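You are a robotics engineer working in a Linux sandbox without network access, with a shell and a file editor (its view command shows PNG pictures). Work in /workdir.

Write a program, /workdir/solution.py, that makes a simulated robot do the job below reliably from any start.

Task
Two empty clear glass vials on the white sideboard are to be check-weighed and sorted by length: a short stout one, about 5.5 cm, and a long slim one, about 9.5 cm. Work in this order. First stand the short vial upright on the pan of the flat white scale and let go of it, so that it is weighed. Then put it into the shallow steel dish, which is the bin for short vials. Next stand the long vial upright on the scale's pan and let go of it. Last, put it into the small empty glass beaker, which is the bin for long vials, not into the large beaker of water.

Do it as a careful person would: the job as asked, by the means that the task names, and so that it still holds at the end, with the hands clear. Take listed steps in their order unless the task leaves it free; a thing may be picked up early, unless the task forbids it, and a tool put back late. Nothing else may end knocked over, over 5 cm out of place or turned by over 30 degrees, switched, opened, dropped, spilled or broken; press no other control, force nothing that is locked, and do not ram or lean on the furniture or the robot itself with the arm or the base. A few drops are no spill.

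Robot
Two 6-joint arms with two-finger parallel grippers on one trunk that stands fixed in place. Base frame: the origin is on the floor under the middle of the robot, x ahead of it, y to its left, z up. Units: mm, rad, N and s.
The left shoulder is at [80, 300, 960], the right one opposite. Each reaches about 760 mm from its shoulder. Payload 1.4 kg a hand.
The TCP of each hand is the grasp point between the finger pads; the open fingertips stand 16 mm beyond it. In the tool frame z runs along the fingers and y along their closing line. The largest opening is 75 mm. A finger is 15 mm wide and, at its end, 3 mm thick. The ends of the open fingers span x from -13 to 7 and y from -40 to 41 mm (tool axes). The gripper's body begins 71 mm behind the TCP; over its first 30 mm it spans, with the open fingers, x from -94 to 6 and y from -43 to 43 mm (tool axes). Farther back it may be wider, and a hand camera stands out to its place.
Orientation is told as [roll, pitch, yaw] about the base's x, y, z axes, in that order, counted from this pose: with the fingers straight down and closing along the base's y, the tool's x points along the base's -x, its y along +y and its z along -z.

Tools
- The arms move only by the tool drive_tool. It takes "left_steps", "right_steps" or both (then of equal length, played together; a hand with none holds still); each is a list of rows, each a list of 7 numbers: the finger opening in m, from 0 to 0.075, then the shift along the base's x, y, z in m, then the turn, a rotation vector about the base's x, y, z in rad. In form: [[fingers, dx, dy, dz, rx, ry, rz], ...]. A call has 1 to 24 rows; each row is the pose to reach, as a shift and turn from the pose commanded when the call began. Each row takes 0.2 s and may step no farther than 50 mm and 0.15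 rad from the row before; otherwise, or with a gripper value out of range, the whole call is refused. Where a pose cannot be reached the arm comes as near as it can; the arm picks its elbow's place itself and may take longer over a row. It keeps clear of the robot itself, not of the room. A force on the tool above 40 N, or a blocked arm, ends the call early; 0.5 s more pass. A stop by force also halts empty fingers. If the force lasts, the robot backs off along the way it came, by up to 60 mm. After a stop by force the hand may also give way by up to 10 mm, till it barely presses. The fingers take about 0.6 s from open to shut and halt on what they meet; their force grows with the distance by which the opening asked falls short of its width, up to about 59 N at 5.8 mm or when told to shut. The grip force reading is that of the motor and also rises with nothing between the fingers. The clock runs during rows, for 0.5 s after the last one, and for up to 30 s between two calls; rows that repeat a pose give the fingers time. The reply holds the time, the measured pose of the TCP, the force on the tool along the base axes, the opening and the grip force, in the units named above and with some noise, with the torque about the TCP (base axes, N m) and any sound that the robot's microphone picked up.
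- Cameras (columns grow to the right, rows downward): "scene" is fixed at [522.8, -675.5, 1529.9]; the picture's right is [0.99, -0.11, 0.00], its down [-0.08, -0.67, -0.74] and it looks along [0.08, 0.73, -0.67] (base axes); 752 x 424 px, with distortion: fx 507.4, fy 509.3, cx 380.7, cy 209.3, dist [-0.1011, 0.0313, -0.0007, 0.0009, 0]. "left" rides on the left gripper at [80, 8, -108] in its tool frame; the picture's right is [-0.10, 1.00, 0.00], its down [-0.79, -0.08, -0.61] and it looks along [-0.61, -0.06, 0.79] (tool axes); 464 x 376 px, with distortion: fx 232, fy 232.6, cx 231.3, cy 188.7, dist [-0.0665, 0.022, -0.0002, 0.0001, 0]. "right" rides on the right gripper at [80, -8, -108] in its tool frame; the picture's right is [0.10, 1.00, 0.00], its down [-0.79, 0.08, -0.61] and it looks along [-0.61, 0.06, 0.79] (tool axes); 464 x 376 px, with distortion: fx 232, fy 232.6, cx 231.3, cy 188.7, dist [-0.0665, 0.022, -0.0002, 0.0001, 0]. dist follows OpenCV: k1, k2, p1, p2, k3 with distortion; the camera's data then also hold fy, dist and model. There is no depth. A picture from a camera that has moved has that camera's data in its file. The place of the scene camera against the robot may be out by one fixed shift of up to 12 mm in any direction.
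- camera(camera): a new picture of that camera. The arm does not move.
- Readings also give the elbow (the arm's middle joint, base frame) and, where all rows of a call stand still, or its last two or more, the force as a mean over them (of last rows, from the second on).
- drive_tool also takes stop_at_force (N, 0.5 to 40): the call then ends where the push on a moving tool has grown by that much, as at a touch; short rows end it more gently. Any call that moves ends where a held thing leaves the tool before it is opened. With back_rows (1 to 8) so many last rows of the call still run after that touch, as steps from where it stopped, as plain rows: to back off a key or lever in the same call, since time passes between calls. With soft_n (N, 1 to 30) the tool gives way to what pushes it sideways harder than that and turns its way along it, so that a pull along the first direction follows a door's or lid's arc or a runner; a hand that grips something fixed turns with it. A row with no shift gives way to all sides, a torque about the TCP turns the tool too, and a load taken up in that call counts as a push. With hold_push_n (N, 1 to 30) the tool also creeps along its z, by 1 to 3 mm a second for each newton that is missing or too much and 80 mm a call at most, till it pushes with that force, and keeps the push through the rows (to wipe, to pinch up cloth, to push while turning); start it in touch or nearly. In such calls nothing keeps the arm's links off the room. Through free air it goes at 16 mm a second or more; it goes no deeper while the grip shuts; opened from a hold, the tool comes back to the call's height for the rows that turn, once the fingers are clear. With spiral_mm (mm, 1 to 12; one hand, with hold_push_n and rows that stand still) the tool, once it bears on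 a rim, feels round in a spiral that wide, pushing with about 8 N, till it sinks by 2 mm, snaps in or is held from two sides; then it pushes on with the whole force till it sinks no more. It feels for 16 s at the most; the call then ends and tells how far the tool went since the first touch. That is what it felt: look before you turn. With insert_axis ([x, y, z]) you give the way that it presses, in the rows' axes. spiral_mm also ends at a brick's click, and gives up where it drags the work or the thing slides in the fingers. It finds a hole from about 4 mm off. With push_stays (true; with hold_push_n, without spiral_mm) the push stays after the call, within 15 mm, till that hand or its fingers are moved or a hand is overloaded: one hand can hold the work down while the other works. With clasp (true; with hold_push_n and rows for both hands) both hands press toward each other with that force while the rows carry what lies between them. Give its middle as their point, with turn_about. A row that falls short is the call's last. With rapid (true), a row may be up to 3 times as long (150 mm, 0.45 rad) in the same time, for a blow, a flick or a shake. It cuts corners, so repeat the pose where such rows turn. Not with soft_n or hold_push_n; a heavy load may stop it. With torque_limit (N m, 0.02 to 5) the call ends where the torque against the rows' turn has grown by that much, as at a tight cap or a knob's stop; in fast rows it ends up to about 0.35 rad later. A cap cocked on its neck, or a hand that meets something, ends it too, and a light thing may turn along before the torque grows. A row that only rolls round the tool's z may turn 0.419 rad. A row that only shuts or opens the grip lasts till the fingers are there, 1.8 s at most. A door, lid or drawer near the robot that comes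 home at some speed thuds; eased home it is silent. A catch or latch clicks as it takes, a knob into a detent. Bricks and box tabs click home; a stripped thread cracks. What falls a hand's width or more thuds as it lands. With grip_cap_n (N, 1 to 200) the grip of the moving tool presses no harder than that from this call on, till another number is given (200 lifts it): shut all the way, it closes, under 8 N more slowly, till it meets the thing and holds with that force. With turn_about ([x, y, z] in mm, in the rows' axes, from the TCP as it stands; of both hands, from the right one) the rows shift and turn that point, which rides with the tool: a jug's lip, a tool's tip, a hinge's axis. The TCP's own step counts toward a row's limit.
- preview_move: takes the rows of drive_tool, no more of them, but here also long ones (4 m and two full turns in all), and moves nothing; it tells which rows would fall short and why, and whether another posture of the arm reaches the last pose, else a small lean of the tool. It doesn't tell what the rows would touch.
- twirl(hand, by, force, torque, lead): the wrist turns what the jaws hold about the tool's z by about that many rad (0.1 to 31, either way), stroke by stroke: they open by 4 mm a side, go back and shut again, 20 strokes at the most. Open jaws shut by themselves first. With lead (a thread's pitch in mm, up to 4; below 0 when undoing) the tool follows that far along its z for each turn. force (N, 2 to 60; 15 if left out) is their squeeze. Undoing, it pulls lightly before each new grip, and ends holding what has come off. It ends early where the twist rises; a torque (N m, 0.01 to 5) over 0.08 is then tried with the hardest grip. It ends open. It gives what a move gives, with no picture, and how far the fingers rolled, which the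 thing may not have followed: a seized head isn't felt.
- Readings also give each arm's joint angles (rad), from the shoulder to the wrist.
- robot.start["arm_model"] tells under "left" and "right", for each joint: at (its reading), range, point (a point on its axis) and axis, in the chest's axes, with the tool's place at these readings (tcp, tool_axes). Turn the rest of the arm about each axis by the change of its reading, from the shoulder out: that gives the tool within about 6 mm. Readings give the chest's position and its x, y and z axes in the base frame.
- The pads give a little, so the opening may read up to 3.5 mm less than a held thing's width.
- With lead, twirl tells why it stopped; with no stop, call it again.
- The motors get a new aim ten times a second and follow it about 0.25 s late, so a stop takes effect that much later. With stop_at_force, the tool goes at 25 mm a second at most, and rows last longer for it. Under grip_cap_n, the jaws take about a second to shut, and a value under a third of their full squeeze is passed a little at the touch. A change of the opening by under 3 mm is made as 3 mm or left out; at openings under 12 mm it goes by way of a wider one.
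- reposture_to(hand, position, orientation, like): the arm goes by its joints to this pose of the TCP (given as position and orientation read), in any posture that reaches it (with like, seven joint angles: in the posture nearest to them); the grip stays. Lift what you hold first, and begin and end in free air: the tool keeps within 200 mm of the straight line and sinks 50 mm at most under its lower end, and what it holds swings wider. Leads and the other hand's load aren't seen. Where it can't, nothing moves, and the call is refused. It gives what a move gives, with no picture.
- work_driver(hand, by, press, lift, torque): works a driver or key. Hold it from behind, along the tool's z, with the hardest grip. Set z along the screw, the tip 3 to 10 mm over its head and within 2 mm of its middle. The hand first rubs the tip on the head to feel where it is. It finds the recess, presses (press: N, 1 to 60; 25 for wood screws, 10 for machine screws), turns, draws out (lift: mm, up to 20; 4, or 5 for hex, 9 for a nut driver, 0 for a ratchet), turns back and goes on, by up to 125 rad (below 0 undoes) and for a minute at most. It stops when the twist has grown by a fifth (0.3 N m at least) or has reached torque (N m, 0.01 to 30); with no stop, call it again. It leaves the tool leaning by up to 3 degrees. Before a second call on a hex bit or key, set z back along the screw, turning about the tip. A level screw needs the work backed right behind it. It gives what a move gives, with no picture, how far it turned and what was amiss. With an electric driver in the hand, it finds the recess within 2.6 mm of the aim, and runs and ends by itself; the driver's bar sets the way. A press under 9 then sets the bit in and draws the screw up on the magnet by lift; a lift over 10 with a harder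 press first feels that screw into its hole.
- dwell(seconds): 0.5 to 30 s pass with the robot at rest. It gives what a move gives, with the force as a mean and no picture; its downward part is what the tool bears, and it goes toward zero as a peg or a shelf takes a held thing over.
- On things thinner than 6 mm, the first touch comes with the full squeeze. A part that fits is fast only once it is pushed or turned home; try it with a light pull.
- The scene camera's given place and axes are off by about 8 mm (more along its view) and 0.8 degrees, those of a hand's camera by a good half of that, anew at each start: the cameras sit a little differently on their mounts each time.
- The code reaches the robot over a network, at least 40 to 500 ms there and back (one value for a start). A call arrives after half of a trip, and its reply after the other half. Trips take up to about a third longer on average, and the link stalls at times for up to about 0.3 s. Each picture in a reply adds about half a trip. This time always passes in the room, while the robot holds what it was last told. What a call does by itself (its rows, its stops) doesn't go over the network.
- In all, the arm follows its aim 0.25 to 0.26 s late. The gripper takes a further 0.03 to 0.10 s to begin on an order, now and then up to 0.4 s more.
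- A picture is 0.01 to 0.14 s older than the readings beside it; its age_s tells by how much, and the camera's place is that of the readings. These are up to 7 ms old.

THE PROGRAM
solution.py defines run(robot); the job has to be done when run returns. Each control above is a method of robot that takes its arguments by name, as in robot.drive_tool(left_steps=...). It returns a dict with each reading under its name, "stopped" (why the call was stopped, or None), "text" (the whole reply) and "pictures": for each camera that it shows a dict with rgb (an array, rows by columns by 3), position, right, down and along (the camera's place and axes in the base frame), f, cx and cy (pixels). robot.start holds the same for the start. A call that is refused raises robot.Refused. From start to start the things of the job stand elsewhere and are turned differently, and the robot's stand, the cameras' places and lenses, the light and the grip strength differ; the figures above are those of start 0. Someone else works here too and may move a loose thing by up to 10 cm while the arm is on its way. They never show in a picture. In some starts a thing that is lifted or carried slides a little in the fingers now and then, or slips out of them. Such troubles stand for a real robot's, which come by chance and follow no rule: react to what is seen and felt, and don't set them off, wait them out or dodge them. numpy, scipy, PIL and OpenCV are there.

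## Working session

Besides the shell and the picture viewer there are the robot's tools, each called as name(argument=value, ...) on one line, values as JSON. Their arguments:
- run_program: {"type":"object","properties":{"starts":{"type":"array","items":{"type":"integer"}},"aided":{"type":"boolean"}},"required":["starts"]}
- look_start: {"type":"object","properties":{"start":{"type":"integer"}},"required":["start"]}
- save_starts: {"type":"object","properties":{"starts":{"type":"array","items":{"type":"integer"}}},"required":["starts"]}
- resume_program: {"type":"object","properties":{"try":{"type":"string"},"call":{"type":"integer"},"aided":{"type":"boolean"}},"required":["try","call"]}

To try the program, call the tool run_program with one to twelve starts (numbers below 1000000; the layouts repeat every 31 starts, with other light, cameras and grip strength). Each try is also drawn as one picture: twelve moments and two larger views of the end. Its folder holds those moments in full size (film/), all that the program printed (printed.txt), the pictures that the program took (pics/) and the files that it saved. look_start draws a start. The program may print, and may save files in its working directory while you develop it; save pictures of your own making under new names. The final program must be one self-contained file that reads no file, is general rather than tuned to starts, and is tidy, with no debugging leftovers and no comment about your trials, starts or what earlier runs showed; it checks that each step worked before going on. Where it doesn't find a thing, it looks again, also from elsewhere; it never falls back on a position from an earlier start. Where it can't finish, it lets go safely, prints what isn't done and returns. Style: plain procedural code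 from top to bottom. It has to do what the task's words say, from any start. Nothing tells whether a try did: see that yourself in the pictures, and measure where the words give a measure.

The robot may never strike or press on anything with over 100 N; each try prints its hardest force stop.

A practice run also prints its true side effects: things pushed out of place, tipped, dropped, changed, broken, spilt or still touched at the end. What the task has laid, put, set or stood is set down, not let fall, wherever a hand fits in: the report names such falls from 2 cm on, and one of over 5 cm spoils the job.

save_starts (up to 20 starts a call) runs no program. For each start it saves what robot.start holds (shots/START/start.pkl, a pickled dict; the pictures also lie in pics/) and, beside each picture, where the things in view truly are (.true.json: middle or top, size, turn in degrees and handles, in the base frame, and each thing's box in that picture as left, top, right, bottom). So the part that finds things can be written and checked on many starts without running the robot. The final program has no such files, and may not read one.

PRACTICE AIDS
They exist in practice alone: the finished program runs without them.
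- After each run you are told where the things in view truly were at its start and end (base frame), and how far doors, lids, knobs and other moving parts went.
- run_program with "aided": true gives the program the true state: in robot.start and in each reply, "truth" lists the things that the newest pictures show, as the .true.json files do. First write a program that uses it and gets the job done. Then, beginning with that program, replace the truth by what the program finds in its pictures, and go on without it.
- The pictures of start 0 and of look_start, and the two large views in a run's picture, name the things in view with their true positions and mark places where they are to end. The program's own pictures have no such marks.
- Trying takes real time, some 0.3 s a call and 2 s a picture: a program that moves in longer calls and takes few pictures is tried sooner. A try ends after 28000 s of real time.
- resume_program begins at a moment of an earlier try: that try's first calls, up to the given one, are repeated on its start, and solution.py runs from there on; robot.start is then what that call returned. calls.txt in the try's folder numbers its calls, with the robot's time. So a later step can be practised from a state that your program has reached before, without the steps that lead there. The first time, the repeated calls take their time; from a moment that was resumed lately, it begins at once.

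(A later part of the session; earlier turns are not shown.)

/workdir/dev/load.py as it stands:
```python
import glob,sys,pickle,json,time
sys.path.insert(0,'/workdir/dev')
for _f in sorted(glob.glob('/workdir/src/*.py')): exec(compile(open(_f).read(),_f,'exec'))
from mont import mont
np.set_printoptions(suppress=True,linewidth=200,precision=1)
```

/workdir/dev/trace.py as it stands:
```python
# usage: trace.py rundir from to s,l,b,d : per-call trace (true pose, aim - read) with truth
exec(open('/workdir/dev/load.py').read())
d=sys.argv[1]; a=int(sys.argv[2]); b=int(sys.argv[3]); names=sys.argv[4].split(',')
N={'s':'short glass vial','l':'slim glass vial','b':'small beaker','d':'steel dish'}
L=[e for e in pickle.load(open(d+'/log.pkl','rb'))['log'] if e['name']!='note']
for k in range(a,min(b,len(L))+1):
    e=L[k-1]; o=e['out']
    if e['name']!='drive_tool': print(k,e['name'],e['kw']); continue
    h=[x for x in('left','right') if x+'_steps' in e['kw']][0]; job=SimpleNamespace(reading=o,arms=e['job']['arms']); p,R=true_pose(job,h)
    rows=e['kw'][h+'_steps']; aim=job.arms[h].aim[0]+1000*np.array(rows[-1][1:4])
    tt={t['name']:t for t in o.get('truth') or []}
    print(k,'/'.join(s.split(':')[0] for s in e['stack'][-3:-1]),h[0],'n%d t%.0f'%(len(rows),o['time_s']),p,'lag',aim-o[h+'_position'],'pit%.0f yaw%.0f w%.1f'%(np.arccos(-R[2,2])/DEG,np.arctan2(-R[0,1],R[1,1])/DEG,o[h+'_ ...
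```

run_program(starts=[1,2,6,8,9,11,12,13,14,15], aided=true)

```text
start 1: the program ran to its end; ended at 722 s after 449 calls; force stops 0; side effects: none; picture: runs/009_start1/film.png
truly, at the start (base frame, mm): short glass vial middle [585.0, 95.0, 827.0], turned 41.0 degrees; kitchen scale pan top [698.0, -20.0, 818.0], turned -90.0 degrees; return dish top [656.0, 242.0, 804.0], turned 95.0 degrees; slim glass vial middle [578.0, -251.0, 847.0], turned 152.0 degrees; small beaker middle [823.0, -187.0, 836.0], turned 22.0 degrees; steel dish middle [656.0, 242.0, 811.0], turned 95.0 degrees; kitchen scale tare button middle [594.0, -75.0, 819.0], slid to -0.0 (shut 0.0, open 2.0); citrus stock bottle middle [730.0, -340.0, 862.0], turned -90.0 degrees; cleaner lid middle [696.0, 450.0, 918.0], turned to -0.0 degrees (shut 0.0, open 105.0); stock bottle cap middle [730.0, -340.0, 918.0], turned -90.0 degrees; ultrasonic cleaner middle [700.0, 450.0, 857.0], turned -90.0 degrees; amber stock bottle middle [730.0, -440.0, 862.0], turned -90.0 degrees; stock bottle cap middle [730.0, -440.0, 918.0], turned -90.0 degrees; kitchen scale middle [680.0, -20.0, 809.0], turned -90.0 degrees; large beaker middle [650.0, 640.0, 862.0], turned -90.0 degrees; top sideboard drawer middle [662.0, 50.0, 630.0], slid to 0.0 (shut 0.0, open 308.0)
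truly, at the end (base frame, mm): short glass vial middle [683.0, 5.0, 845.0], turned 52.0 degrees; kitchen scale pan top [698.0, -20.0, 818.0], turned -90.0 degrees; return dish top [656.0, 242.0, 804.0], turned 95.0 degrees; slim glass vial middle [578.0, -251.0, 847.0], turned 152.0 degrees; small beaker middle [823.0, -187.0, 836.0], turned 22.0 degrees; cleaner lid middle [696.0, 450.0, 918.0], turned to -0.0 degrees (shut 0.0, open 105.0); stock bottle cap middle [730.0, -340.0, 918.0], turned -90.0 degrees; stock bottle cap middle [730.0, -440.0, 918.0], turned -90.0 degrees; steel dish middle [656.0, 242.0, 811.0], turned 95.0 degrees; ultrasonic cleaner middle [700.0, 450.0, 857.0], turned -90.0 degrees; citrus stock bottle middle [730.0, -340.0, 862.0], turned -90.0 degrees; amber stock bottle middle [730.0, -440.0, 862.0], turned -90.0 degrees; kitchen scale tare button middle [594.0, -75.0, 819.0], slid to -0.0 (shut 0.0, open 2.0); large beaker middle [650.0, 640.0, 862.0], turned -90.0 degrees
truly, parts that move: kitchen scale tare button slides from 0 (shut) to 2 (open) mm: -0 at the start, -0 to -0 on the way, -0 at the end; cleaner lid turns from 0 (shut) to 105 (open) degrees: -0 at the start, -0 to -0 on the way, -0 at the end; top sideboard drawer slides from 0 (shut) to 308 (open) mm: 0 at the start, 0 to 0 on the way, 0 at the end; cleaner start button slides from 0 (shut) to 2 (open) mm: -0 at the start, -0 to -0 on the way, -0 at the end; middle sideboard drawer slides from 0 (shut) to 308 (open) mm: 0 at the start, 0 to 0 on the way, 0 at the end
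Not done: short vial to the dish
Not done: long vial to the scale
Not done: long vial to the beaker

start 2: the program ran to its end; ended at 253 s after 165 calls; force stops 0; side effects: none; picture: runs/009_start2/film.png
truly, at the start (base frame, mm): short glass vial middle [650.0, 92.0, 827.0], turned -12.0 degrees; kitchen scale pan top [648.0, -20.0, 818.0], turned -90.0 degrees; return dish top [616.0, 253.0, 804.0], turned 83.0 degrees; slim glass vial middle [513.0, -245.0, 847.0], turned -162.0 degrees; small beaker middle [613.0, -157.0, 836.0], turned 65.0 degrees; steel dish middle [616.0, 253.0, 811.0], turned 83.0 degrees; kitchen scale tare button middle [544.0, -75.0, 819.0], slid to -0.0 (shut 0.0, open 2.0); cleaner lid middle [646.0, 450.0, 918.0], turned to -0.0 degrees (shut 0.0, open 105.0); ultrasonic cleaner middle [650.0, 450.0, 857.0], turned -90.0 degrees; stock bottle cap middle [680.0, -440.0, 918.0], turned -90.0 degrees; kitchen scale middle [630.0, -20.0, 809.0], turned -90.0 degrees; large beaker middle [600.0, 640.0, 862.0], turned -90.0 degrees; top sideboard drawer middle [612.0, 50.0, 630.0], slid to 0.0 (shut 0.0, open 308.0); ultrasonic cleaner cord middle [830.0, 317.0, 824.0]
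truly, at the end (base frame, mm): short glass vial middle [632.0, 276.0, 831.0], turned 20.0 degrees; kitchen scale pan top [648.0, -20.0, 818.0], turned -90.0 degrees; return dish top [616.0, 253.0, 804.0], turned 83.0 degrees; slim glass vial middle [612.0, -155.0, 850.0], turned -166.0 degrees; small beaker middle [613.0, -157.0, 836.0], turned 65.0 degrees; cleaner lid middle [646.0, 450.0, 918.0], turned to -0.0 degrees (shut 0.0, open 105.0); stock bottle cap middle [680.0, -340.0, 918.0], turned -90.0 degrees; stock bottle cap middle [680.0, -440.0, 918.0], turned -90.0 degrees; ultrasonic cleaner middle [650.0, 450.0, 857.0], turned -90.0 degrees; steel dish middle [616.0, 253.0, 811.0], turned 83.0 degrees; citrus stock bottle middle [680.0, -340.0, 862.0], turned -90.0 degrees; amber stock bottle middle [680.0, -440.0, 862.0], turned -90.0 degrees; kitchen scale tare button middle [544.0, -75.0, 819.0], slid to -0.0 (shut 0.0, open 2.0); large beaker middle [600.0, 640.0, 862.0], turned -90.0 degrees
truly, parts that move: kitchen scale tare button slides from 0 (shut) to 2 (open) mm: -0 at the start, -0 to -0 on the way, -0 at the end; cleaner lid turns from 0 (shut) to 105 (open) degrees: -0 at the start, -0 to -0 on the way, -0 at the end; top sideboard drawer slides from 0 (shut) to 308 (open) mm: 0 at the start, 0 to 0 on the way, 0 at the end; cleaner start button slides from 0 (shut) to 2 (open) mm: -0 at the start, -0 to -0 on the way, -0 at the end
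Done: both vials are weighed and sorted.

start 6: the program ran to its end; ended at 637 s after 429 calls; force stops 0; side effects: none; picture: runs/009_start6/film.png
truly, at the start (base frame, mm): short glass vial middle [581.0, 89.0, 827.0], turned -173.0 degrees; kitchen scale pan top [698.0, -20.0, 818.0], turned -90.0 degrees; return dish top [615.0, 258.0, 804.0], turned 103.0 degrees; slim glass vial middle [642.0, -174.0, 847.0], turned -120.0 degrees; small beaker middle [826.0, -237.0, 836.0], turned 172.0 degrees; steel dish middle [615.0, 258.0, 811.0], turned 103.0 degrees; cleaner start button middle [627.0, 450.0, 839.0], slid to -0.0 (shut 0.0, open 2.0); kitchen scale tare button middle [594.0, -75.0, 819.0], slid to -0.0 (shut 0.0, open 2.0); cleaner lid middle [696.0, 450.0, 918.0], turned to -0.0 degrees (shut 0.0, open 105.0); citrus stock bottle middle [730.0, -340.0, 862.0], turned -90.0 degrees; stock bottle cap middle [730.0, -340.0, 918.0], turned -90.0 degrees; ultrasonic cleaner middle [700.0, 450.0, 857.0], turned -90.0 degrees; amber stock bottle middle [730.0, -440.0, 862.0], turned -90.0 degrees; stock bottle cap middle [730.0, -440.0, 918.0], turned -90.0 degrees; kitchen scale middle [680.0, -20.0, 809.0], turned -90.0 degrees; large beaker middle [650.0, 640.0, 862.0], turned -90.0 degrees
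truly, at the end (base frame, mm): short glass vial middle [661.0, -1.0, 845.0], turned -118.0 degrees; kitchen scale pan top [698.0, -20.0, 818.0], turned -90.0 degrees; return dish top [615.0, 258.0, 804.0], turned 103.0 degrees; slim glass vial middle [642.0, -174.0, 847.0], turned -120.0 degrees; small beaker middle [826.0, -237.0, 836.0], turned 172.0 degrees; cleaner start button middle [627.0, 450.0, 839.0], slid to -0.0 (shut 0.0, open 2.0); steel dish middle [615.0, 258.0, 811.0], turned 103.0 degrees; cleaner lid middle [696.0, 450.0, 918.0], turned to -0.0 degrees (shut 0.0, open 105.0); stock bottle cap middle [730.0, -340.0, 918.0], turned -90.0 degrees; stock bottle cap middle [730.0, -440.0, 918.0], turned -90.0 degrees; ultrasonic cleaner middle [700.0, 450.0, 857.0], turned -90.0 degrees; citrus stock bottle middle [730.0, -340.0, 862.0], turned -90.0 degrees; amber stock bottle middle [730.0, -440.0, 862.0], turned -90.0 degrees; kitchen scale tare button middle [594.0, -75.0, 819.0], slid to -0.0 (shut 0.0, open 2.0); large beaker middle [650.0, 640.0, 862.0], turned -90.0 degrees
truly, parts that move: cleaner start button slides from 0 (shut) to 2 (open) mm: -0 at the start, -0 to -0 on the way, -0 at the end; kitchen scale tare button slides from 0 (shut) to 2 (open) mm: -0 at the start, -0 to -0 on the way, -0 at the end; cleaner lid turns from 0 (shut) to 105 (open) degrees: -0 at the start, -0 to -0 on the way, -0 at the end; top sideboard drawer slides from 0 (shut) to 308 (open) mm: 0 at the start, 0 to 0 on the way, 0 at the end; middle sideboard drawer slides from 0 (shut) to 308 (open) mm: 0 at the start, 0 to 0 on the way, 0 at the end
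Not done: short vial to the dish
Not done: long vial to the scale
Not done: long vial to the beaker

start 8: the program ran to its end; ended at 186 s after 119 calls; force stops 1, the hardest at 40 N; side effects: vialml on the floor; picture: runs/009_start8/film.png
truly, at the start (base frame, mm): short glass vial middle [628.0, 48.0, 827.0], turned -97.0 degrees; kitchen scale pan top [648.0, -70.0, 818.0], turned -90.0 degrees; return dish top [637.0, 162.0, 804.0], turned -87.0 degrees; slim glass vial middle [496.0, -268.0, 847.0], turned 94.0 degrees; small beaker middle [737.0, -216.0, 836.0], turned 103.0 degrees; kitchen scale tare button middle [544.0, -125.0, 819.0], slid to -0.0 (shut 0.0, open 2.0); cleaner lid middle [646.0, 400.0, 918.0], turned to -0.0 degrees (shut 0.0, open 105.0); ultrasonic cleaner middle [650.0, 400.0, 857.0], turned -90.0 degrees; steel dish middle [637.0, 162.0, 811.0], turned -87.0 degrees; citrus stock bottle middle [680.0, -390.0, 862.0], turned -90.0 degrees; stock bottle cap middle [680.0, -390.0, 918.0], turned -90.0 degrees; kitchen scale middle [630.0, -70.0, 809.0], turned -90.0 degrees; amber stock bottle middle [680.0, -490.0, 862.0], turned -90.0 degrees; stock bottle cap middle [680.0, -490.0, 918.0], turned -90.0 degrees; large beaker middle [600.0, 590.0, 862.0], turned -90.0 degrees; ultrasonic cleaner cord middle [830.0, 267.0, 824.0]
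truly, at the end (base frame, mm): short glass vial middle [348.0, 354.0, 11.0], turned -81.0 degrees; kitchen scale pan top [648.0, -70.0, 818.0], turned -90.0 degrees; return dish top [637.0, 162.0, 804.0], turned -87.0 degrees; slim glass vial middle [496.0, -268.0, 847.0], turned 94.0 degrees; small beaker middle [737.0, -216.0, 836.0], turned 103.0 degrees; cleaner lid middle [646.0, 400.0, 918.0], turned to -0.0 degrees (shut 0.0, open 105.0); stock bottle cap middle [680.0, -390.0, 918.0], turned -90.0 degrees; ultrasonic cleaner middle [650.0, 400.0, 857.0], turned -90.0 degrees; stock bottle cap middle [680.0, -490.0, 918.0], turned -90.0 degrees; citrus stock bottle middle [680.0, -390.0, 862.0], turned -90.0 degrees; kitchen scale tare button middle [544.0, -125.0, 819.0], slid to -0.0 (shut 0.0, open 2.0); large beaker middle [600.0, 590.0, 862.0], turned -90.0 degrees; amber stock bottle middle [680.0, -490.0, 862.0], turned -90.0 degrees; steel dish middle [637.0, 162.0, 811.0], turned -87.0 degrees; kitchen scale middle [630.0, -70.0, 809.0], turned -90.0 degrees
truly, parts that move: kitchen scale tare button slides from 0 (shut) to 2 (open) mm: -0 at the start, -0 to -0 on the way, -0 at the end; cleaner lid turns from 0 (shut) to 105 (open) degrees: -0 at the start, -0 to -0 on the way, -0 at the end; top sideboard drawer slides from 0 (shut) to 308 (open) mm: 0 at the start, 0 to 0 on the way, 0 at the end; cleaner start button slides from 0 (shut) to 2 (open) mm: -0 at the start, -0 to -0 on the way, -0 at the end; middle sideboard drawer slides from 0 (shut) to 308 (open) mm: 0 at the start, 0 to 0 on the way, 0 at the end
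Not done: short vial to the dish
Not done: long vial to the scale
Not done: long vial to the beaker

start 9: the program ran to its end; ended at 172 s after 114 calls; force stops 0; side effects: none; picture: runs/009_start9/film.png
truly, at the start (base frame, mm): short glass vial middle [553.0, 66.0, 827.0], turned -105.0 degrees; kitchen scale pan top [648.0, -70.0, 818.0], turned -90.0 degrees; return dish top [538.0, 209.0, 804.0], turned 163.0 degrees; slim glass vial middle [585.0, -313.0, 847.0], turned -99.0 degrees; small beaker middle [801.0, -235.0, 836.0], turned 44.0 degrees; steel dish middle [538.0, 209.0, 811.0], turned 163.0 degrees; kitchen scale tare button middle [544.0, -125.0, 819.0], slid to -0.0 (shut 0.0, open 2.0); cleaner lid middle [646.0, 400.0, 918.0], turned to -0.0 degrees (shut 0.0, open 105.0); ultrasonic cleaner middle [650.0, 400.0, 857.0], turned -90.0 degrees; citrus stock bottle middle [680.0, -390.0, 862.0], turned -90.0 degrees; stock bottle cap middle [680.0, -390.0, 918.0], turned -90.0 degrees; kitchen scale middle [630.0, -70.0, 809.0], turned -90.0 degrees; amber stock bottle middle [680.0, -490.0, 862.0], turned -90.0 degrees; stock bottle cap middle [680.0, -490.0, 918.0], turned -90.0 degrees; large beaker middle [600.0, 590.0, 862.0], turned -90.0 degrees; ultrasonic cleaner cord middle [830.0, 267.0, 824.0]
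truly, at the end (base frame, mm): short glass vial middle [594.0, -7.0, 829.0], turned -119.0 degrees; kitchen scale pan top [648.0, -70.0, 818.0], turned -90.0 degrees; return dish top [538.0, 209.0, 804.0], turned 163.0 degrees; slim glass vial middle [585.0, -313.0, 847.0], turned -99.0 degrees; small beaker middle [801.0, -235.0, 836.0], turned 44.0 degrees; cleaner lid middle [646.0, 400.0, 918.0], turned to -0.0 degrees (shut 0.0, open 105.0); steel dish middle [538.0, 209.0, 811.0], turned 163.0 degrees; stock bottle cap middle [680.0, -390.0, 918.0], turned -90.0 degrees; ultrasonic cleaner middle [650.0, 400.0, 857.0], turned -90.0 degrees; stock bottle cap middle [680.0, -490.0, 918.0], turned -90.0 degrees; citrus stock bottle middle [680.0, -390.0, 862.0], turned -90.0 degrees; kitchen scale tare button middle [544.0, -125.0, 819.0], slid to -0.0 (shut 0.0, open 2.0); large beaker middle [600.0, 590.0, 862.0], turned -90.0 degrees; amber stock bottle middle [680.0, -490.0, 862.0], turned -90.0 degrees; kitchen scale middle [630.0, -70.0, 809.0], turned -90.0 degrees
truly, parts that move: kitchen scale tare button slides from 0 (shut) to 2 (open) mm: -0 at the start, -0 to -0 on the way, -0 at the end; cleaner lid turns from 0 (shut) to 105 (open) degrees: -0 at the start, -0 to -0 on the way, -0 at the end; cleaner start button slides from 0 (shut) to 2 (open) mm: -0 at the start, -0 to -0 on the way, -0 at the end; top sideboard drawer slides from 0 (shut) to 308 (open) mm: 0 at the start, 0 to 0 on the way, 0 at the end
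Not done: short vial to the dish
Not done: long vial to the scale
Not done: long vial to the beaker

start 11: the program ran to its end; ended at 333 s after 191 calls; force stops 0; side effects: none; picture: runs/009_start11/film.png
truly, at the start (base frame, mm): short glass vial middle [480.0, 183.0, 827.0], turned 9.0 degrees; kitchen scale pan top [648.0, -20.0, 818.0], turned -90.0 degrees; return dish top [637.0, 145.0, 804.0], turned -176.0 degrees; slim glass vial middle [490.0, -127.0, 847.0], turned -160.0 degrees; small beaker middle [785.0, -292.0, 836.0], turned -55.0 degrees; kitchen scale tare button middle [544.0, -75.0, 819.0], slid to -0.0 (shut 0.0, open 2.0); citrus stock bottle middle [680.0, -340.0, 862.0], turned -90.0 degrees; stock bottle cap middle [680.0, -340.0, 918.0], turned -90.0 degrees; cleaner lid middle [646.0, 450.0, 918.0], turned to -0.0 degrees (shut 0.0, open 105.0); steel dish middle [637.0, 145.0, 811.0], turned -176.0 degrees; ultrasonic cleaner middle [650.0, 450.0, 857.0], turned -90.0 degrees; amber stock bottle middle [680.0, -440.0, 862.0], turned -90.0 degrees; stock bottle cap middle [680.0, -440.0, 918.0], turned -90.0 degrees; kitchen scale middle [630.0, -20.0, 809.0], turned -90.0 degrees; large beaker middle [600.0, 640.0, 862.0], turned -90.0 degrees; top sideboard drawer middle [612.0, 50.0, 630.0], slid to 0.0 (shut 0.0, open 308.0)
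truly, at the end (base frame, mm): short glass vial middle [632.0, 142.0, 831.0], turned -15.0 degrees; kitchen scale pan top [648.0, -20.0, 818.0], turned -90.0 degrees; return dish top [637.0, 145.0, 804.0], turned -176.0 degrees; slim glass vial middle [789.0, -296.0, 850.0], turned 121.0 degrees; small beaker middle [785.0, -292.0, 836.0], turned -55.0 degrees; cleaner lid middle [646.0, 450.0, 918.0], turned to -0.0 degrees (shut 0.0, open 105.0); stock bottle cap middle [680.0, -340.0, 918.0], turned -90.0 degrees; stock bottle cap middle [680.0, -440.0, 918.0], turned -90.0 degrees; ultrasonic cleaner middle [650.0, 450.0, 857.0], turned -90.0 degrees; citrus stock bottle middle [680.0, -340.0, 862.0], turned -90.0 degrees; amber stock bottle middle [680.0, -440.0, 862.0], turned -90.0 degrees; kitchen scale tare button middle [544.0, -75.0, 819.0], slid to -0.0 (shut 0.0, open 2.0); large beaker middle [600.0, 640.0, 862.0], turned -90.0 degrees; steel dish middle [637.0, 145.0, 811.0], turned -176.0 degrees
truly, parts that move: kitchen scale tare button slides from 0 (shut) to 2 (open) mm: -0 at the start, -0 to -0 on the way, -0 at the end; cleaner lid turns from 0 (shut) to 105 (open) degrees: -0 at the start, -0 to -0 on the way, -0 at the end; top sideboard drawer slides from 0 (shut) to 308 (open) mm: 0 at the start, 0 to 0 on the way, 0 at the end; cleaner start button slides from 0 (shut) to 2 (open) mm: -0 at the start, -0 to -0 on the way, -0 at the end
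Done: both vials are weighed and sorted.

start 12: the program ran to its end; ended at 326 s after 200 calls; force stops 0; side effects: none; picture: runs/009_start12/film.png
truly, at the start (base frame, mm): short glass vial middle [541.0, 47.0, 827.0], turned 88.0 degrees; kitchen scale pan top [698.0, -20.0, 818.0], turned -90.0 degrees; return dish top [670.0, 209.0, 804.0], turned -23.0 degrees; slim glass vial middle [547.0, -168.0, 847.0], turned 119.0 degrees; small beaker middle [657.0, -257.0, 836.0], turned -160.0 degrees; steel dish middle [670.0, 209.0, 811.0], turned -23.0 degrees; kitchen scale tare button middle [594.0, -75.0, 819.0], slid to -0.0 (shut 0.0, open 2.0); cleaner lid middle [696.0, 450.0, 918.0], turned to -0.0 degrees (shut 0.0, open 105.0); citrus stock bottle middle [730.0, -340.0, 862.0], turned -90.0 degrees; stock bottle cap middle [730.0, -340.0, 918.0], turned -90.0 degrees; ultrasonic cleaner middle [700.0, 450.0, 857.0], turned -90.0 degrees; amber stock bottle middle [730.0, -440.0, 862.0], turned -90.0 degrees; stock bottle cap middle [730.0, -440.0, 918.0], turned -90.0 degrees; kitchen scale middle [680.0, -20.0, 809.0], turned -90.0 degrees; large beaker middle [650.0, 640.0, 862.0], turned -90.0 degrees; top sideboard drawer middle [662.0, 50.0, 630.0], slid to 0.0 (shut 0.0, open 308.0)
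truly, at the end (base frame, mm): short glass vial middle [662.0, 191.0, 831.0], turned 79.0 degrees; kitchen scale pan top [698.0, -20.0, 818.0], turned -90.0 degrees; return dish top [670.0, 209.0, 804.0], turned -23.0 degrees; slim glass vial middle [652.0, -246.0, 850.0], turned 102.0 degrees; small beaker middle [657.0, -257.0, 836.0], turned -160.0 degrees; cleaner lid middle [696.0, 450.0, 918.0], turned to -0.0 degrees (shut 0.0, open 105.0); stock bottle cap middle [730.0, -340.0, 918.0], turned -90.0 degrees; stock bottle cap middle [730.0, -440.0, 918.0], turned -90.0 degrees; ultrasonic cleaner middle [700.0, 450.0, 857.0], turned -90.0 degrees; citrus stock bottle middle [730.0, -340.0, 862.0], turned -90.0 degrees; steel dish middle [670.0, 209.0, 811.0], turned -23.0 degrees; amber stock bottle middle [730.0, -440.0, 862.0], turned -90.0 degrees; kitchen scale tare button middle [594.0, -75.0, 819.0], slid to -0.0 (shut 0.0, open 2.0)
truly, parts that move: kitchen scale tare button slides from 0 (shut) to 2 (open) mm: -0 at the start, -0 to -0 on the way, -0 at the end; cleaner lid turns from 0 (shut) to 105 (open) degrees: -0 at the start, -0 to -0 on the way, -0 at the end; top sideboard drawer slides from 0 (shut) to 308 (open) mm: 0 at the start, 0 to 0 on the way, 0 at the end; cleaner start button slides from 0 (shut) to 2 (open) mm: -0 at the start, -0 to -0 on the way, -0 at the end
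Done: both vials are weighed and sorted.

start 13: the program ran to its end; ended at 277 s after 170 calls; force stops 0; side effects: none; picture: runs/009_start13/film.png
truly, at the start (base frame, mm): short glass vial middle [506.0, 47.0, 827.0], turned -119.0 degrees; kitchen scale pan top [648.0, -70.0, 818.0], turned -90.0 degrees; return dish top [608.0, 187.0, 804.0], turned -33.0 degrees; slim glass vial middle [497.0, -105.0, 847.0], turned 89.0 degrees; small beaker middle [616.0, -257.0, 836.0], turned -166.0 degrees; kitchen scale tare button middle [544.0, -125.0, 819.0], slid to -0.0 (shut 0.0, open 2.0); steel dish middle [608.0, 187.0, 811.0], turned -33.0 degrees; cleaner lid middle [646.0, 400.0, 918.0], turned to -0.0 degrees (shut 0.0, open 105.0); ultrasonic cleaner middle [650.0, 400.0, 857.0], turned -90.0 degrees; citrus stock bottle middle [680.0, -390.0, 862.0], turned -90.0 degrees; stock bottle cap middle [680.0, -390.0, 918.0], turned -90.0 degrees; kitchen scale middle [630.0, -70.0, 809.0], turned -90.0 degrees; amber stock bottle middle [680.0, -490.0, 862.0], turned -90.0 degrees; stock bottle cap middle [680.0, -490.0, 918.0], turned -90.0 degrees; large beaker middle [600.0, 590.0, 862.0], turned -90.0 degrees; ultrasonic cleaner cord middle [830.0, 267.0, 824.0]
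truly, at the end (base frame, mm): short glass vial middle [607.0, 186.0, 831.0], turned -102.0 degrees; kitchen scale pan top [648.0, -70.0, 818.0], turned -90.0 degrees; return dish top [608.0, 187.0, 804.0], turned -33.0 degrees; slim glass vial middle [614.0, -256.0, 850.0], turned 94.0 degrees; small beaker middle [616.0, -257.0, 836.0], turned -166.0 degrees; cleaner lid middle [646.0, 400.0, 918.0], turned to -0.0 degrees (shut 0.0, open 105.0); stock bottle cap middle [680.0, -390.0, 918.0], turned -90.0 degrees; ultrasonic cleaner middle [650.0, 400.0, 857.0], turned -90.0 degrees; stock bottle cap middle [680.0, -490.0, 918.0], turned -90.0 degrees; citrus stock bottle middle [680.0, -390.0, 862.0], turned -90.0 degrees; kitchen scale tare button middle [544.0, -125.0, 819.0], slid to -0.0 (shut 0.0, open 2.0); steel dish middle [608.0, 187.0, 811.0], turned -33.0 degrees; large beaker middle [600.0, 590.0, 862.0], turned -90.0 degrees; amber stock bottle middle [680.0, -490.0, 862.0], turned -90.0 degrees; kitchen scale middle [630.0, -70.0, 809.0], turned -90.0 degrees
truly, parts that move: kitchen scale tare button slides from 0 (shut) to 2 (open) mm: -0 at the start, -0 to -0 on the way, -0 at the end; cleaner lid turns from 0 (shut) to 105 (open) degrees: -0 at the start, -0 to -0 on the way, -0 at the end; top sideboard drawer slides from 0 (shut) to 308 (open) mm: 0 at the start, 0 to 0 on the way, 0 at the end; cleaner start button slides from 0 (shut) to 2 (open) mm: -0 at the start, -0 to -0 on the way, -0 at the end
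Done: both vials are weighed and sorted.

start 14: the program ran to its end; ended at 244 s after 140 calls; force stops 0; side effects: none; picture: runs/009_start14/film.png
truly, at the start (base frame, mm): short glass vial middle [516.0, 135.0, 827.0], turned -173.0 degrees; kitchen scale pan top [648.0, -70.0, 818.0], turned -90.0 degrees; return dish top [622.0, 126.0, 804.0], turned 6.0 degrees; slim glass vial middle [510.0, -237.0, 847.0], turned 15.0 degrees; small beaker middle [652.0, -262.0, 836.0], turned 95.0 degrees; kitchen scale tare button middle [544.0, -125.0, 819.0], slid to -0.0 (shut 0.0, open 2.0); cleaner lid middle [646.0, 400.0, 918.0], turned to -0.0 degrees (shut 0.0, open 105.0); ultrasonic cleaner middle [650.0, 400.0, 857.0], turned -90.0 degrees; steel dish middle [622.0, 126.0, 811.0], turned 6.0 degrees; citrus stock bottle middle [680.0, -390.0, 862.0], turned -90.0 degrees; stock bottle cap middle [680.0, -390.0, 918.0], turned -90.0 degrees; kitchen scale middle [630.0, -70.0, 809.0], turned -90.0 degrees; amber stock bottle middle [680.0, -490.0, 862.0], turned -90.0 degrees; stock bottle cap middle [680.0, -490.0, 918.0], turned -90.0 degrees; large beaker middle [600.0, 590.0, 862.0], turned -90.0 degrees; ultrasonic cleaner cord middle [830.0, 267.0, 824.0]
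truly, at the end (base frame, mm): short glass vial middle [623.0, 126.0, 831.0], turned 153.0 degrees; kitchen scale pan top [648.0, -70.0, 818.0], turned -90.0 degrees; return dish top [622.0, 126.0, 804.0], turned 6.0 degrees; slim glass vial middle [653.0, -260.0, 850.0], turned 5.0 degrees; small beaker middle [652.0, -262.0, 836.0], turned 95.0 degrees; cleaner lid middle [646.0, 400.0, 918.0], turned to -0.0 degrees (shut 0.0, open 105.0); stock bottle cap middle [680.0, -390.0, 918.0], turned -90.0 degrees; ultrasonic cleaner middle [650.0, 400.0, 857.0], turned -90.0 degrees; stock bottle cap middle [680.0, -490.0, 918.0], turned -90.0 degrees; citrus stock bottle middle [680.0, -390.0, 862.0], turned -90.0 degrees; kitchen scale tare button middle [544.0, -125.0, 819.0], slid to -0.0 (shut 0.0, open 2.0); large beaker middle [600.0, 590.0, 862.0], turned -90.0 degrees; amber stock bottle middle [680.0, -490.0, 862.0], turned -90.0 degrees; steel dish middle [622.0, 126.0, 811.0], turned 6.0 degrees; kitchen scale middle [630.0, -70.0, 809.0], turned -90.0 degrees
truly, parts that move: kitchen scale tare button slides from 0 (shut) to 2 (open) mm: -0 at the start, -0 to -0 on the way, -0 at the end; cleaner lid turns from 0 (shut) to 105 (open) degrees: -0 at the start, -0 to -0 on the way, -0 at the end; top sideboard drawer slides from 0 (shut) to 308 (open) mm: 0 at the start, 0 to 0 on the way, 0 at the end; cleaner start button slides from 0 (shut) to 2 (open) mm: -0 at the start, -0 to -0 on the way, -0 at the end
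Done: both vials are weighed and sorted.

start 15: the program ran to its end; ended at 341 s after 182 calls; force stops 0; side effects: none; picture: runs/009_start15/film.png
truly, at the start (base frame, mm): short glass vial middle [572.0, 119.0, 827.0], turned 28.0 degrees; kitchen scale pan top [648.0, -20.0, 818.0], turned -90.0 degrees; return dish top [529.0, 249.0, 804.0], turned -78.0 degrees; slim glass vial middle [529.0, -179.0, 847.0], turned 174.0 degrees; small beaker middle [702.0, -183.0, 836.0], turned 87.0 degrees; steel dish middle [529.0, 249.0, 811.0], turned -78.0 degrees; kitchen scale tare button middle [544.0, -75.0, 819.0], slid to -0.0 (shut 0.0, open 2.0); cleaner lid middle [646.0, 450.0, 918.0], turned to -0.0 degrees (shut 0.0, open 105.0); citrus stock bottle middle [680.0, -340.0, 862.0], turned -90.0 degrees; stock bottle cap middle [680.0, -340.0, 918.0], turned -90.0 degrees; ultrasonic cleaner middle [650.0, 450.0, 857.0], turned -90.0 degrees; amber stock bottle middle [680.0, -440.0, 862.0], turned -90.0 degrees; stock bottle cap middle [680.0, -440.0, 918.0], turned -90.0 degrees; kitchen scale middle [630.0, -20.0, 809.0], turned -90.0 degrees; large beaker middle [600.0, 640.0, 862.0], turned -90.0 degrees; top sideboard drawer middle [612.0, 50.0, 630.0], slid to 0.0 (shut 0.0, open 308.0)
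truly, at the end (base frame, mm): short glass vial middle [548.0, 247.0, 831.0], turned 46.0 degrees; kitchen scale pan top [648.0, -20.0, 818.0], turned -90.0 degrees; return dish top [529.0, 249.0, 804.0], turned -78.0 degrees; slim glass vial middle [701.0, -182.0, 850.0], turned -170.0 degrees; small beaker middle [702.0, -183.0, 836.0], turned 87.0 degrees; steel dish middle [529.0, 249.0, 811.0], turned -78.0 degrees; cleaner lid middle [646.0, 450.0, 918.0], turned to -0.0 degrees (shut 0.0, open 105.0); stock bottle cap middle [680.0, -340.0, 918.0], turned -90.0 degrees; stock bottle cap middle [680.0, -440.0, 918.0], turned -90.0 degrees; ultrasonic cleaner middle [650.0, 450.0, 857.0], turned -90.0 degrees; citrus stock bottle middle [680.0, -340.0, 862.0], turned -90.0 degrees; amber stock bottle middle [680.0, -440.0, 862.0], turned -90.0 degrees; kitchen scale tare button middle [544.0, -75.0, 819.0], slid to -0.0 (shut 0.0, open 2.0); large beaker middle [600.0, 640.0, 862.0], turned -90.0 degrees
truly, parts that move: kitchen scale tare button slides from 0 (shut) to 2 (open) mm: -0 at the start, -0 to -0 on the way, -0 at the end; cleaner lid turns from 0 (shut) to 105 (open) degrees: -0 at the start, -0 to -0 on the way, -0 at the end; top sideboard drawer slides from 0 (shut) to 308 (open) mm: 0 at the start, 0 to 0 on the way, 0 at the end; cleaner start button slides from 0 (shut) to 2 (open) mm: -0 at the start, -0 to -0 on the way, -0 at the end; middle sideboard drawer slides from 0 (shut) to 308 (open) mm: 0 at the start, 0 to 0 on the way, 0 at the end
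Done: both vials are weighed and sorted.
```

```bash
cd /workdir; python3 dev/rep.py 0 runs/009_* | cut -c1-330; python3 dev/rep.py 1 runs/009_start8 runs/009_start9 | cut -c1-200; python3 dev/rep.py 2 runs/009_start1 | sed -n '36,75p' | cut -c1-170
```

```text
== 009_start1 FAIL t0/0 449 calls NO:find reach reach reach reach reach reach NO:find r0/2 YES:target_moved NO:relocate YES:target_moved NO:relocate YES:target_moved NO:relocate YES:target_moved NO:relocate YES:target_moved NO:hover NO:set_down r0/5 NO:relocate YES:target_moved NO:relocate YES:target_moved NO:relocate YES:target
== 009_start11 OK t0/0 191 calls NO:find r0/1 r0/2 reach r0/5 NO:take NO:take NO:take NO:take r14/7
== 009_start12 OK t0/0 200 calls r0/1 NO:sight NO:is_at r0/0 NO:take NO:relocate YES:target_moved r0/0 r0/1 YES:target_moved YES:target_moved r14/1
== 009_start13 OK t0/0 170 calls NO:sight NO:take NO:sight NO:take r0/4 NO:relocate reach reach reach YES:target_moved NO:relocate YES:target_moved r0/2 r0/5 r20/0
== 009_start14 OK t0/0 140 calls r0/5 r0/2 r0/4 r23/1
== 009_start15 OK t0/0 182 calls NO:find reach reach reach NO:find r0/2 r0/1 NO:sight NO:take r0/1 NO:hover NO:set_down r0/1 r16/2
== 009_start2 OK t0/0 165 calls NO:find r0/1 NO:relocate NO:relocate reach YES:target_moved YES:target_moved r0/2 r0/3 r14/1
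== 009_start6 FAIL t0/0 429 calls NO:feel_down r0/2 NO:relocate YES:target_moved NO:relocate YES:target_moved NO:relocate YES:target_moved NO:relocate YES:target_moved NO:relocate YES:target_moved NO:hover NO:set_down r0/1 NO:relocate YES:target_moved NO:hover NO:set_down r0/1 NO:take NO:relocate YES:target_moved NO:relocate YES
== 009_start8 FAIL t90/0 119 calls NO:take r0/0 NO:sight stop NO:take NO:relocate NO:relocate sound NO:relocate NO:relocate NO:spot NO:transfer
== 009_start9 FAIL t90/0 114 calls r0/1 NO:sight NO:take stop NO:hover NO:set_down let_go NO:relocate NO:relocate reach reach reach NO:relocate NO:relocate reach reach reach NO:spot NO:transfer
== 009_start8 FAIL t90/0 119 calls NO:take r0/0 NO:sight stop NO:take NO:relocate NO:relocate sound NO:relocate NO:relocate NO:spot NO:transfer
   31 take  -> None  
   55 release short vial foot 818->818 tilt 0->0
   70 sight short vial -> None  err [ 7.3 -5.2]
   72 ! take/back_off/move stopped in row 3 (left hand): the force on the tool passed i 
   72 take  -> None  
   73   short vial shifts [-50. 231. 114.] tilt 0->16 in spot/look_down_on/travel/move
   74   short vial shifts [-4.  1. -7.] tilt 16->17 in spot/look_down_on
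   74 relocate dish -> True  err [-39.1  14.5] 1° score 0.42
   75   short vial shifts [-46.   8. -25.] tilt 17->21 in spot/look_down_on/travel/move
   76 relocate dish -> True  err [-9.6 -1. ] 1° score 0.55
   77   short vial shifts [32.  5.  2.] tilt 21->20 in spot/look_down_on/travel/move
   79   short vial shifts [   1. -215.   32.] tilt 20->9 in spot/look_down_on/travel/move
   80 relocate short vial -> False  err [ 74.3 -35.2] score 0.10
   81   short vial shifts [ -4. -13.  -2.] tilt 9->8 in spot/look_down_on/travel/move
   82 relocate short vial -> False  err [ 78.3 -22.2] score 0.09
   83   short vial shifts [-185.  415.   63.] tilt 8->27 in spot/park/travel/move
   84 ! spot/survey/travel/move  heard: thud, thud
   84   short vial shifts [  -53.    -6. -1011.] tilt 27->90 in spot/survey/travel/move
   97 find short vial -> True  err [ 513.4 -154. ] score 0.25
   99 relocate short vial -> False  err [ 513.4 -154. ] score 0.18
   101 relocate short vial -> False  err [ 513.4 -154. ] score 0.14
   116 find short vial -> True  err [ 181.4 -702. ] score 0.24
   118 relocate short vial -> True  err [ 166.9 -646. ] score 0.38
   118 spot left short vial -> False 5s err [ 166.9 -646. ]
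   118 transfer short vial dish -> False 7s 
== 009_start9 FAIL t90/0 114 calls r0/1 NO:sight NO:take stop NO:hover NO:set_down let_go NO:relocate NO:relocate reach reach reach NO:relocate NO:relocate reach reach reach NO:spot NO:transfer
   41 release short vial foot 818->818 tilt 1->0
   51 sight short vial -> None  err [ 0.4 -3.1]
   51 take  -> None  
   64 ! set_down/hover/travel/move stopped in row 6 (left hand): the held thing left the tool;  
   64 travel left -> False  
   64 hover dish -> None  err(ahead,side,up) [-1.2 26.8 47.5] tilt est 0 true 90 foot 818
   64 set_down dish -> False  
   66 let_go  -> None  
   70 relocate short vial -> False  err [10.7 24.7] score 0.18
   72 relocate short vial -> False  err [10.7 24.7] score 0.17
   85 ! spot/survey/travel/move  right hand out of reach, approached as far as the arm can: row 6 (row 6: joint 4 at its end (1 is at the shoulder); short by 25.0 
   86 ! spot/survey/travel/move  right hand out of reach, approached as far as the arm can: row 3 (row 3: joint 4 at its end (1 is at the shoulder); short by 26.0 
   87 ! spot/survey/travel/move  right hand out of reach, approached as far as the arm can: row 2 (row 2: joint 4 at its end (1 is at the shoulder); short by 6.0 m
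   87 travel right -> False  
   89 find short vial -> True  err [269. 207.] score 0.19
   91 relocate short vial -> False  err [269. 207.] score 0.16
   93 relocate short vial -> False  err [269. 207.] score 0.16
   106 ! spot/survey/travel/move  right hand out of reach, approached as far as the arm can: row 6 (row 6: joint 4 at its end (1 is at the shoulder); short by 26.0 
   107 ! spot/survey/travel/move  right hand out of reach, approached as far as the arm can: row 3 (row 3: joint 4 at its end (1 is at the shoulder); short by 26.0 
   108 ! spot/survey/travel/move  right hand out of reach, approached as far as the arm can: row 2 (row 2: joint 4 at its end (1 is at the shoulder); short by 5.0 m
   108 travel right -> False  
   110 find short vial -> True  err [ 213. -621.] score 0.20
   112 travel left -> False  
   113 relocate short vial -> True  err [ 117. -513.] score 0.38
   113 spot left short vial -> False 5s err [ 117. -513.]
   113 transfer short vial dish -> False 8s 
   50 update_grip  -> None  err(ahead,side,up) [8.9 1.6 0. ] tilt est 1 true 1 foot 821
   50 plan_setting scale -> ([660.5 -17.  818.    0.    0.4  52.    2.2] 2.18)  
   54 update_grip  -> None  err(ahead,side,up) [ 7.3  0.1 -2.3] tilt est 1 true 1 foot 836
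   54 measure_lean  -> (0.92 -10.05)  
   54 update_lean  -> None  err(ahead,side,up) [ 7.3  0.1 -2.3] tilt est 1 true 1 foot 836
   54 hover scale -> [660.5 -17.  818.    0.    0.4  52.    2.2]  err(ahead,side,up) [ 7.3  0.1 -2.3] tilt est 1 true 1 foot 836
   62 feel_down right -> True  err(ahead,side,up) [ 6.4 -0.4 -3.4] tilt est 2 true 2 foot 818
   63 measure_lean  -> (0.92 -9.45)  
   64 release short vial foot 818->818 tilt 2->0
   65 set_down scale -> True  
   67 sight short vial -> [ 0.3 -0.7 -0. ]  err [5.7 2.7]
   67 is_at right short vial scale -> True  
   67 transfer short vial scale -> True 3s 
   67 plan_transfer short vial dish -> {cost=2.02 hand=left pitch=0.94 foot=[25.9 -0.  18.8] stance=[666.7 -14.3 818.    0.   -0.5  75.    0. ]}  
   70 relocate dish -> True  err [-8.2  0.5] -0° score 0.52
   70 spot left dish -> True  err [-8.2  0.5] -0°
   72 relocate short vial -> True  err [-0.3 -3.3] score 0.44
   72 spot left short vial -> True  err [-0.3 -3.3]
   72 plan_transfer short vial dish -> {cost=1.51 hand=left pitch=0.94 foot=[25.9 -0.  18.8] stance=[660.7 -20.3 818.    0.   -0.5  75.    0. ]}  
   74 sight short vial -> [0.4 0.7 0. ]  err [-0.3 -3.3]
   77 sight short vial -> [1.2 1.9 0. ]  err [ 0.  -2.6]
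   81 take  -> {hand=left width=28.6 pitch=0.91 foot=[22.9 -0.  18.9]}  err(ahead,side,up) [ 1.9 -1.8  1.3] tilt est 1 true 1 foot 838
   82 update_grip  -> None  err(ahead,side,up) [ 1.8 -1.8 -0.7] tilt est 1 true 1 foot 838
   82 plan_setting dish -> ([647.8 242.5 804.    0.   -0.1  52.   -0.5] -0.5)  
   86 update_grip  -> None  err(ahead,side,up) [ 0.3 -1.3 -3.4] tilt est 1 true 0 foot 829
   86 measure_lean  -> (0.93 -1.65)  
   86 update_lean  -> None  err(ahead,side,up) [ 0.2 -1.3 -3.4] tilt est 2 true 0 foot 829
   86 relocate dish -> True  err [15.8 48. ] -1° score 0.37
   88 relocate dish -> True  err [0.8 3.5] -1° score 0.37
   90 relocate dish -> True  err [3.8 3.5] -1° score 0.38
   90 spot right dish -> True  err [3.8 3.5] -1°
   90 target_moved right dish -> True  
   91 plan_setting dish -> ([659.8 245.5 804.    0.   -0.1  52.   -0.5] -0.33)  
   95 update_grip  -> None  err(ahead,side,up) [0.3 0.6 1.7] tilt est 1 true 1 foot 826
   95 measure_lean  -> (0.93 -4.95)  
   95 update_lean  -> None  err(ahead,side,up) [0.3 0.6 1.7] tilt est 1 true 1 foot 826
   95 relocate dish -> False  err [3.8 3.5] -1° score 0.30
   97 relocate dish -> True  err [2.3 0.5] -1° score 0.38
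   97 spot right dish -> True  err [2.3 0.5] -1°
   97 target_moved right dish -> True  
```

```bash
cd /workdir && python3 dev/rep.py 2 runs/009_start8 | sed -n '11,62p' | cut -c1-180; python3 dev/trace.py runs/009_start8 56 73 s; python3 dev/trace.py runs/009_start8 24 31 s
```

```text
   18 plan_transfer short vial scale -> {cost=7.23 hand=right pitch=0.8 foot=[26.6 -0.  25.7] stance=[629.4  48.  800.    0.    0.7  52.    1.2]}  
   20 relocate scale -> True  err [-3.  3.] score 0.78
   20 spot right scale -> True  err [-3.  3.]
   22 relocate short vial -> True  err [-4.6  1.5] score 0.33
   22 spot right short vial -> True  err [-4.6  1.5]
   22 plan_transfer short vial scale -> {cost=6.83 hand=right pitch=0.8 foot=[26.6 -0.  25.7] stance=[623.4  49.5 800.    0.    0.7  52.    1.2]}  
   24 sight short vial -> [ 2.1 -2.1  0. ]  err [-4.6  1.5]
   26 sight short vial -> [-2.2  2.   0. ]  err [-2.4 -0.6]
   31 take  -> None  
   31 plan_transfer short vial scale -> {cost=6.86 hand=right pitch=0.8 foot=[26.6 -0.  25.7] stance=[623.4  49.4 800.    0.    0.7  52.    1.2]}  
   33 relocate scale -> True  err [ 0. -3.] score 0.74
   33 spot right scale -> True  err [ 0. -3.]
   35 relocate short vial -> True  err [-3.1  1.4] score 0.32
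   35 spot right short vial -> True  err [-3.1  1.4]
   35 plan_transfer short vial scale -> {cost=6.85 hand=right pitch=0.8 foot=[26.6 -0.  25.7] stance=[624.9  49.4 800.    0.    0.7  52.    1.2]}  
   37 sight short vial -> [ 1.6 -1.6  0. ]  err [-3.1  1.4]
   39 sight short vial -> [-2.2  2.   0. ]  err [-1.5 -0.2]
   43 take  -> {hand=right width=29.1 pitch=0.8 foot=[30.7 -0.  26.8]}  err(ahead,side,up) [-2.7  3.8  0.7] tilt est 0 true 1 foot 825
   44 update_grip  -> None  err(ahead,side,up) [-2.6  3.8  2.7] tilt est 0 true 1 foot 825
   44 plan_setting scale -> ([648.  -73.5 818.    0.    0.4  52.   -0.5] -0.5)  
   48 update_grip  -> None  err(ahead,side,up) [-4.7  0.4  1.8] tilt est 0 true 1 foot 840
   48 measure_lean  -> (0.8 -3.75)  
   48 update_lean  -> None  err(ahead,side,up) [-4.7  0.4  1.8] tilt est 0 true 1 foot 840
   48 hover scale -> [648.  -73.5 818.    0.    0.4  52.   -0.5]  err(ahead,side,up) [-4.7  0.4  1.8] tilt est 0 true 1 foot 840
   53 feel_down right -> True  err(ahead,side,up) [-5.6  2.5  0.5] tilt est 1 true 0 foot 818
   54 measure_lean  -> (0.8 2.25)  
   55 release short vial foot 818->818 tilt 0->0
   56 set_down scale -> True  
   58 sight short vial -> [ 1. -2.  0.]  err [-6.9  0.4]
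   58 is_at right short vial scale -> True  
   58 transfer short vial scale -> True 5s 
   58 plan_transfer short vial dish -> {cost=3.6 hand=left pitch=0.94 foot=[25.9 -0.  18.8] stance=[650.1 -72.6 818.    0.   -0.7  75.    0.2]}  
   61 relocate dish -> True  err [-5.6  0.5] 1° score 0.58
   61 spot left dish -> True  err [-5.6  0.5] 1°
   63 relocate short vial -> True  err [ 6.6 -5.6] score 0.46
   63 spot left short vial -> True  err [ 6.6 -5.6]
   63 plan_transfer short vial dish -> {cost=8.7 hand=left pitch=1.01 foot=[27.1 -0.  17. ] stance=[663.6 -78.6 818.    0.   -0.9  75.    0.6]}  
   65 sight short vial -> [ 0.6  0.4 -0. ]  err [ 6.6 -5.6]
   70 sight short vial -> None  err [ 7.3 -5.2]
   72 ! take/back_off/move stopped in row 3 (left hand): the force on the tool passed i 
   72 take  -> None  
   72 plan_transfer short vial dish -> {cost=8.86 hand=left pitch=1.01 foot=[27.1 -0.  17. ] stance=[664.3 -78.2 818.    0.   -0.9  75.    0.6]}  
   73   short vial shifts [-50. 231. 114.] tilt 0->16 in spot/look_down_on/travel/move
   74   short vial shifts [-4.  1. -7.] tilt 16->17 in spot/look_down_on
   74 relocate dish -> True  err [-39.1  14.5] 1° score 0.42
   75   short vial shifts [-46.   8. -25.] tilt 17->21 in spot/look_down_on/travel/move
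   76 relocate dish -> True  err [-9.6 -1. ] 1° score 0.55
   77   short vial shifts [32.  5.  2.] tilt 21->20 in spot/look_down_on/travel/move
   78 relocate dish -> True  err [0.9 5. ] 1° score 0.47
   78 spot left dish -> True  err [0.9 5. ] 1°
   79   short vial shifts [   1. -215.   32.] tilt 20->9 in spot/look_down_on/travel/move
   80 relocate short vial -> False  err [ 74.3 -35.2] score 0.10
56 back_off/move r n7 t89 [599.8 -94.4 877.7] lag [0.5 0.2 7.9] pit46 yaw20 w51.5 s[657, -73, 845] f818 t0 
57 dwell {'seconds': 1.5}
58 camera {'camera': 'right'}
59 travel/move r n11 t95 [ 395.8 -359.5 1019.8] lag [-0.9  0.4  6. ] pit23 yaw-10 w51.5 s[657, -73, 845] f818 t0 
60 travel/move l n10 t98 [584.2 165.8 923.3] lag [ 1.2  1.3 -3.5] pit33 yaw-13 w3.4 s[657, -73, 845] f818 t0 
61 camera {'camera': 'left'}
62 travel/move l n7 t100 [591.  -44.3 962. ] lag [-0.3 -0.5 -6.7] pit46 yaw-32 w3.4 s[657, -73, 845] f818 t0 
63 camera {'camera': 'left'}
64 travel/move l n6 t103 [628.9 -34.7 874.1] lag [ 0.   0.8 -8.4] pit58 yaw-52 w74.7 s[657, -73, 845] f818 t0 
65 camera {'camera': 'left'}
66 take/move l n6 t105 [669.  -79.3 863.1] lag [ -5.3   0.4 -21.5] pit60 yaw-52 w74.7 s[657, -73, 845] f818 t0 
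67 settle/nudge l n2 t106 [664.1 -77.3 835. ] lag [-6.   0.1 -5. ] pit59 yaw-52 w74.7 s[657, -73, 845] f818 t0 
68 settle/nudge l n2 t108 [659.5 -75.6 840. ] lag [-1.3 -2.5  2.3] pit57 yaw-52 w74.7 s[657, -73, 845] f818 t0 
69 settle/nudge l n2 t109 [667.8 -80.1 868.7] lag [ -3.7  -1.2 -16.9] pit59 yaw-52 w74.7 s[657, -73, 845] f818 t0 
70 camera {'camera': 'left'}
71 back_off/set_fingers l n2 t110 [666.7 -79.6 864.9] lag [ -2.7  -1.6 -13. ] pit59 yaw-52 w74.7 s[657, -73, 845] f818 t0 
72 back_off/move l n7 t112 [658.9 -74.4 845. ] lag [-24.6  38.6  56.5] pit55 yaw-52 w74.7 s[657, -73, 845] f818 t0 stopped in row 3 (left hand): the force on the too
73 travel/move l n12 t115 [583.8 165.5 938.5] lag [ -3.8   2.9 -19. ] pit34 yaw-13 w20.1 s[607, 158, 959] f930 t16 
24 camera {'camera': 'right'}
25 take/move r n5 t47 [627.8  46.4 836.9] lag [-3.2  1.3 -7. ] pit46 yaw42 w51.8 s[628, 48, 827] f800 t0 
26 camera {'camera': 'right'}
27 settle/nudge r n2 t49 [620.2  48.1 825.2] lag [-0.4  2.3  5.1] pit45 yaw42 w51.8 s[628, 48, 827] f800 t0 
28 settle/nudge r n2 t50 [626.7  51.9 850.3] lag [-3.1  0.2 -8.5] pit47 yaw42 w51.8 s[628, 48, 827] f800 t0 
29 settle/nudge r n2 t51 [617.9  47.3 820.9] lag [1.6 1.9 9.3] pit45 yaw42 w51.8 s[628, 48, 827] f800 t0 
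30 back_off/set_fingers r n2 t52 [617.8  47.4 820.9] lag [1.7 1.8 9.2] pit45 yaw42 w51.8 s[628, 48, 827] f800 t0 
31 back_off/move r n7 t54 [577.4  10.8 847.7] lag [1.1 0.2 8.3] pit45 yaw42 w51.8 s[628, 48, 827] f800 t0 
```

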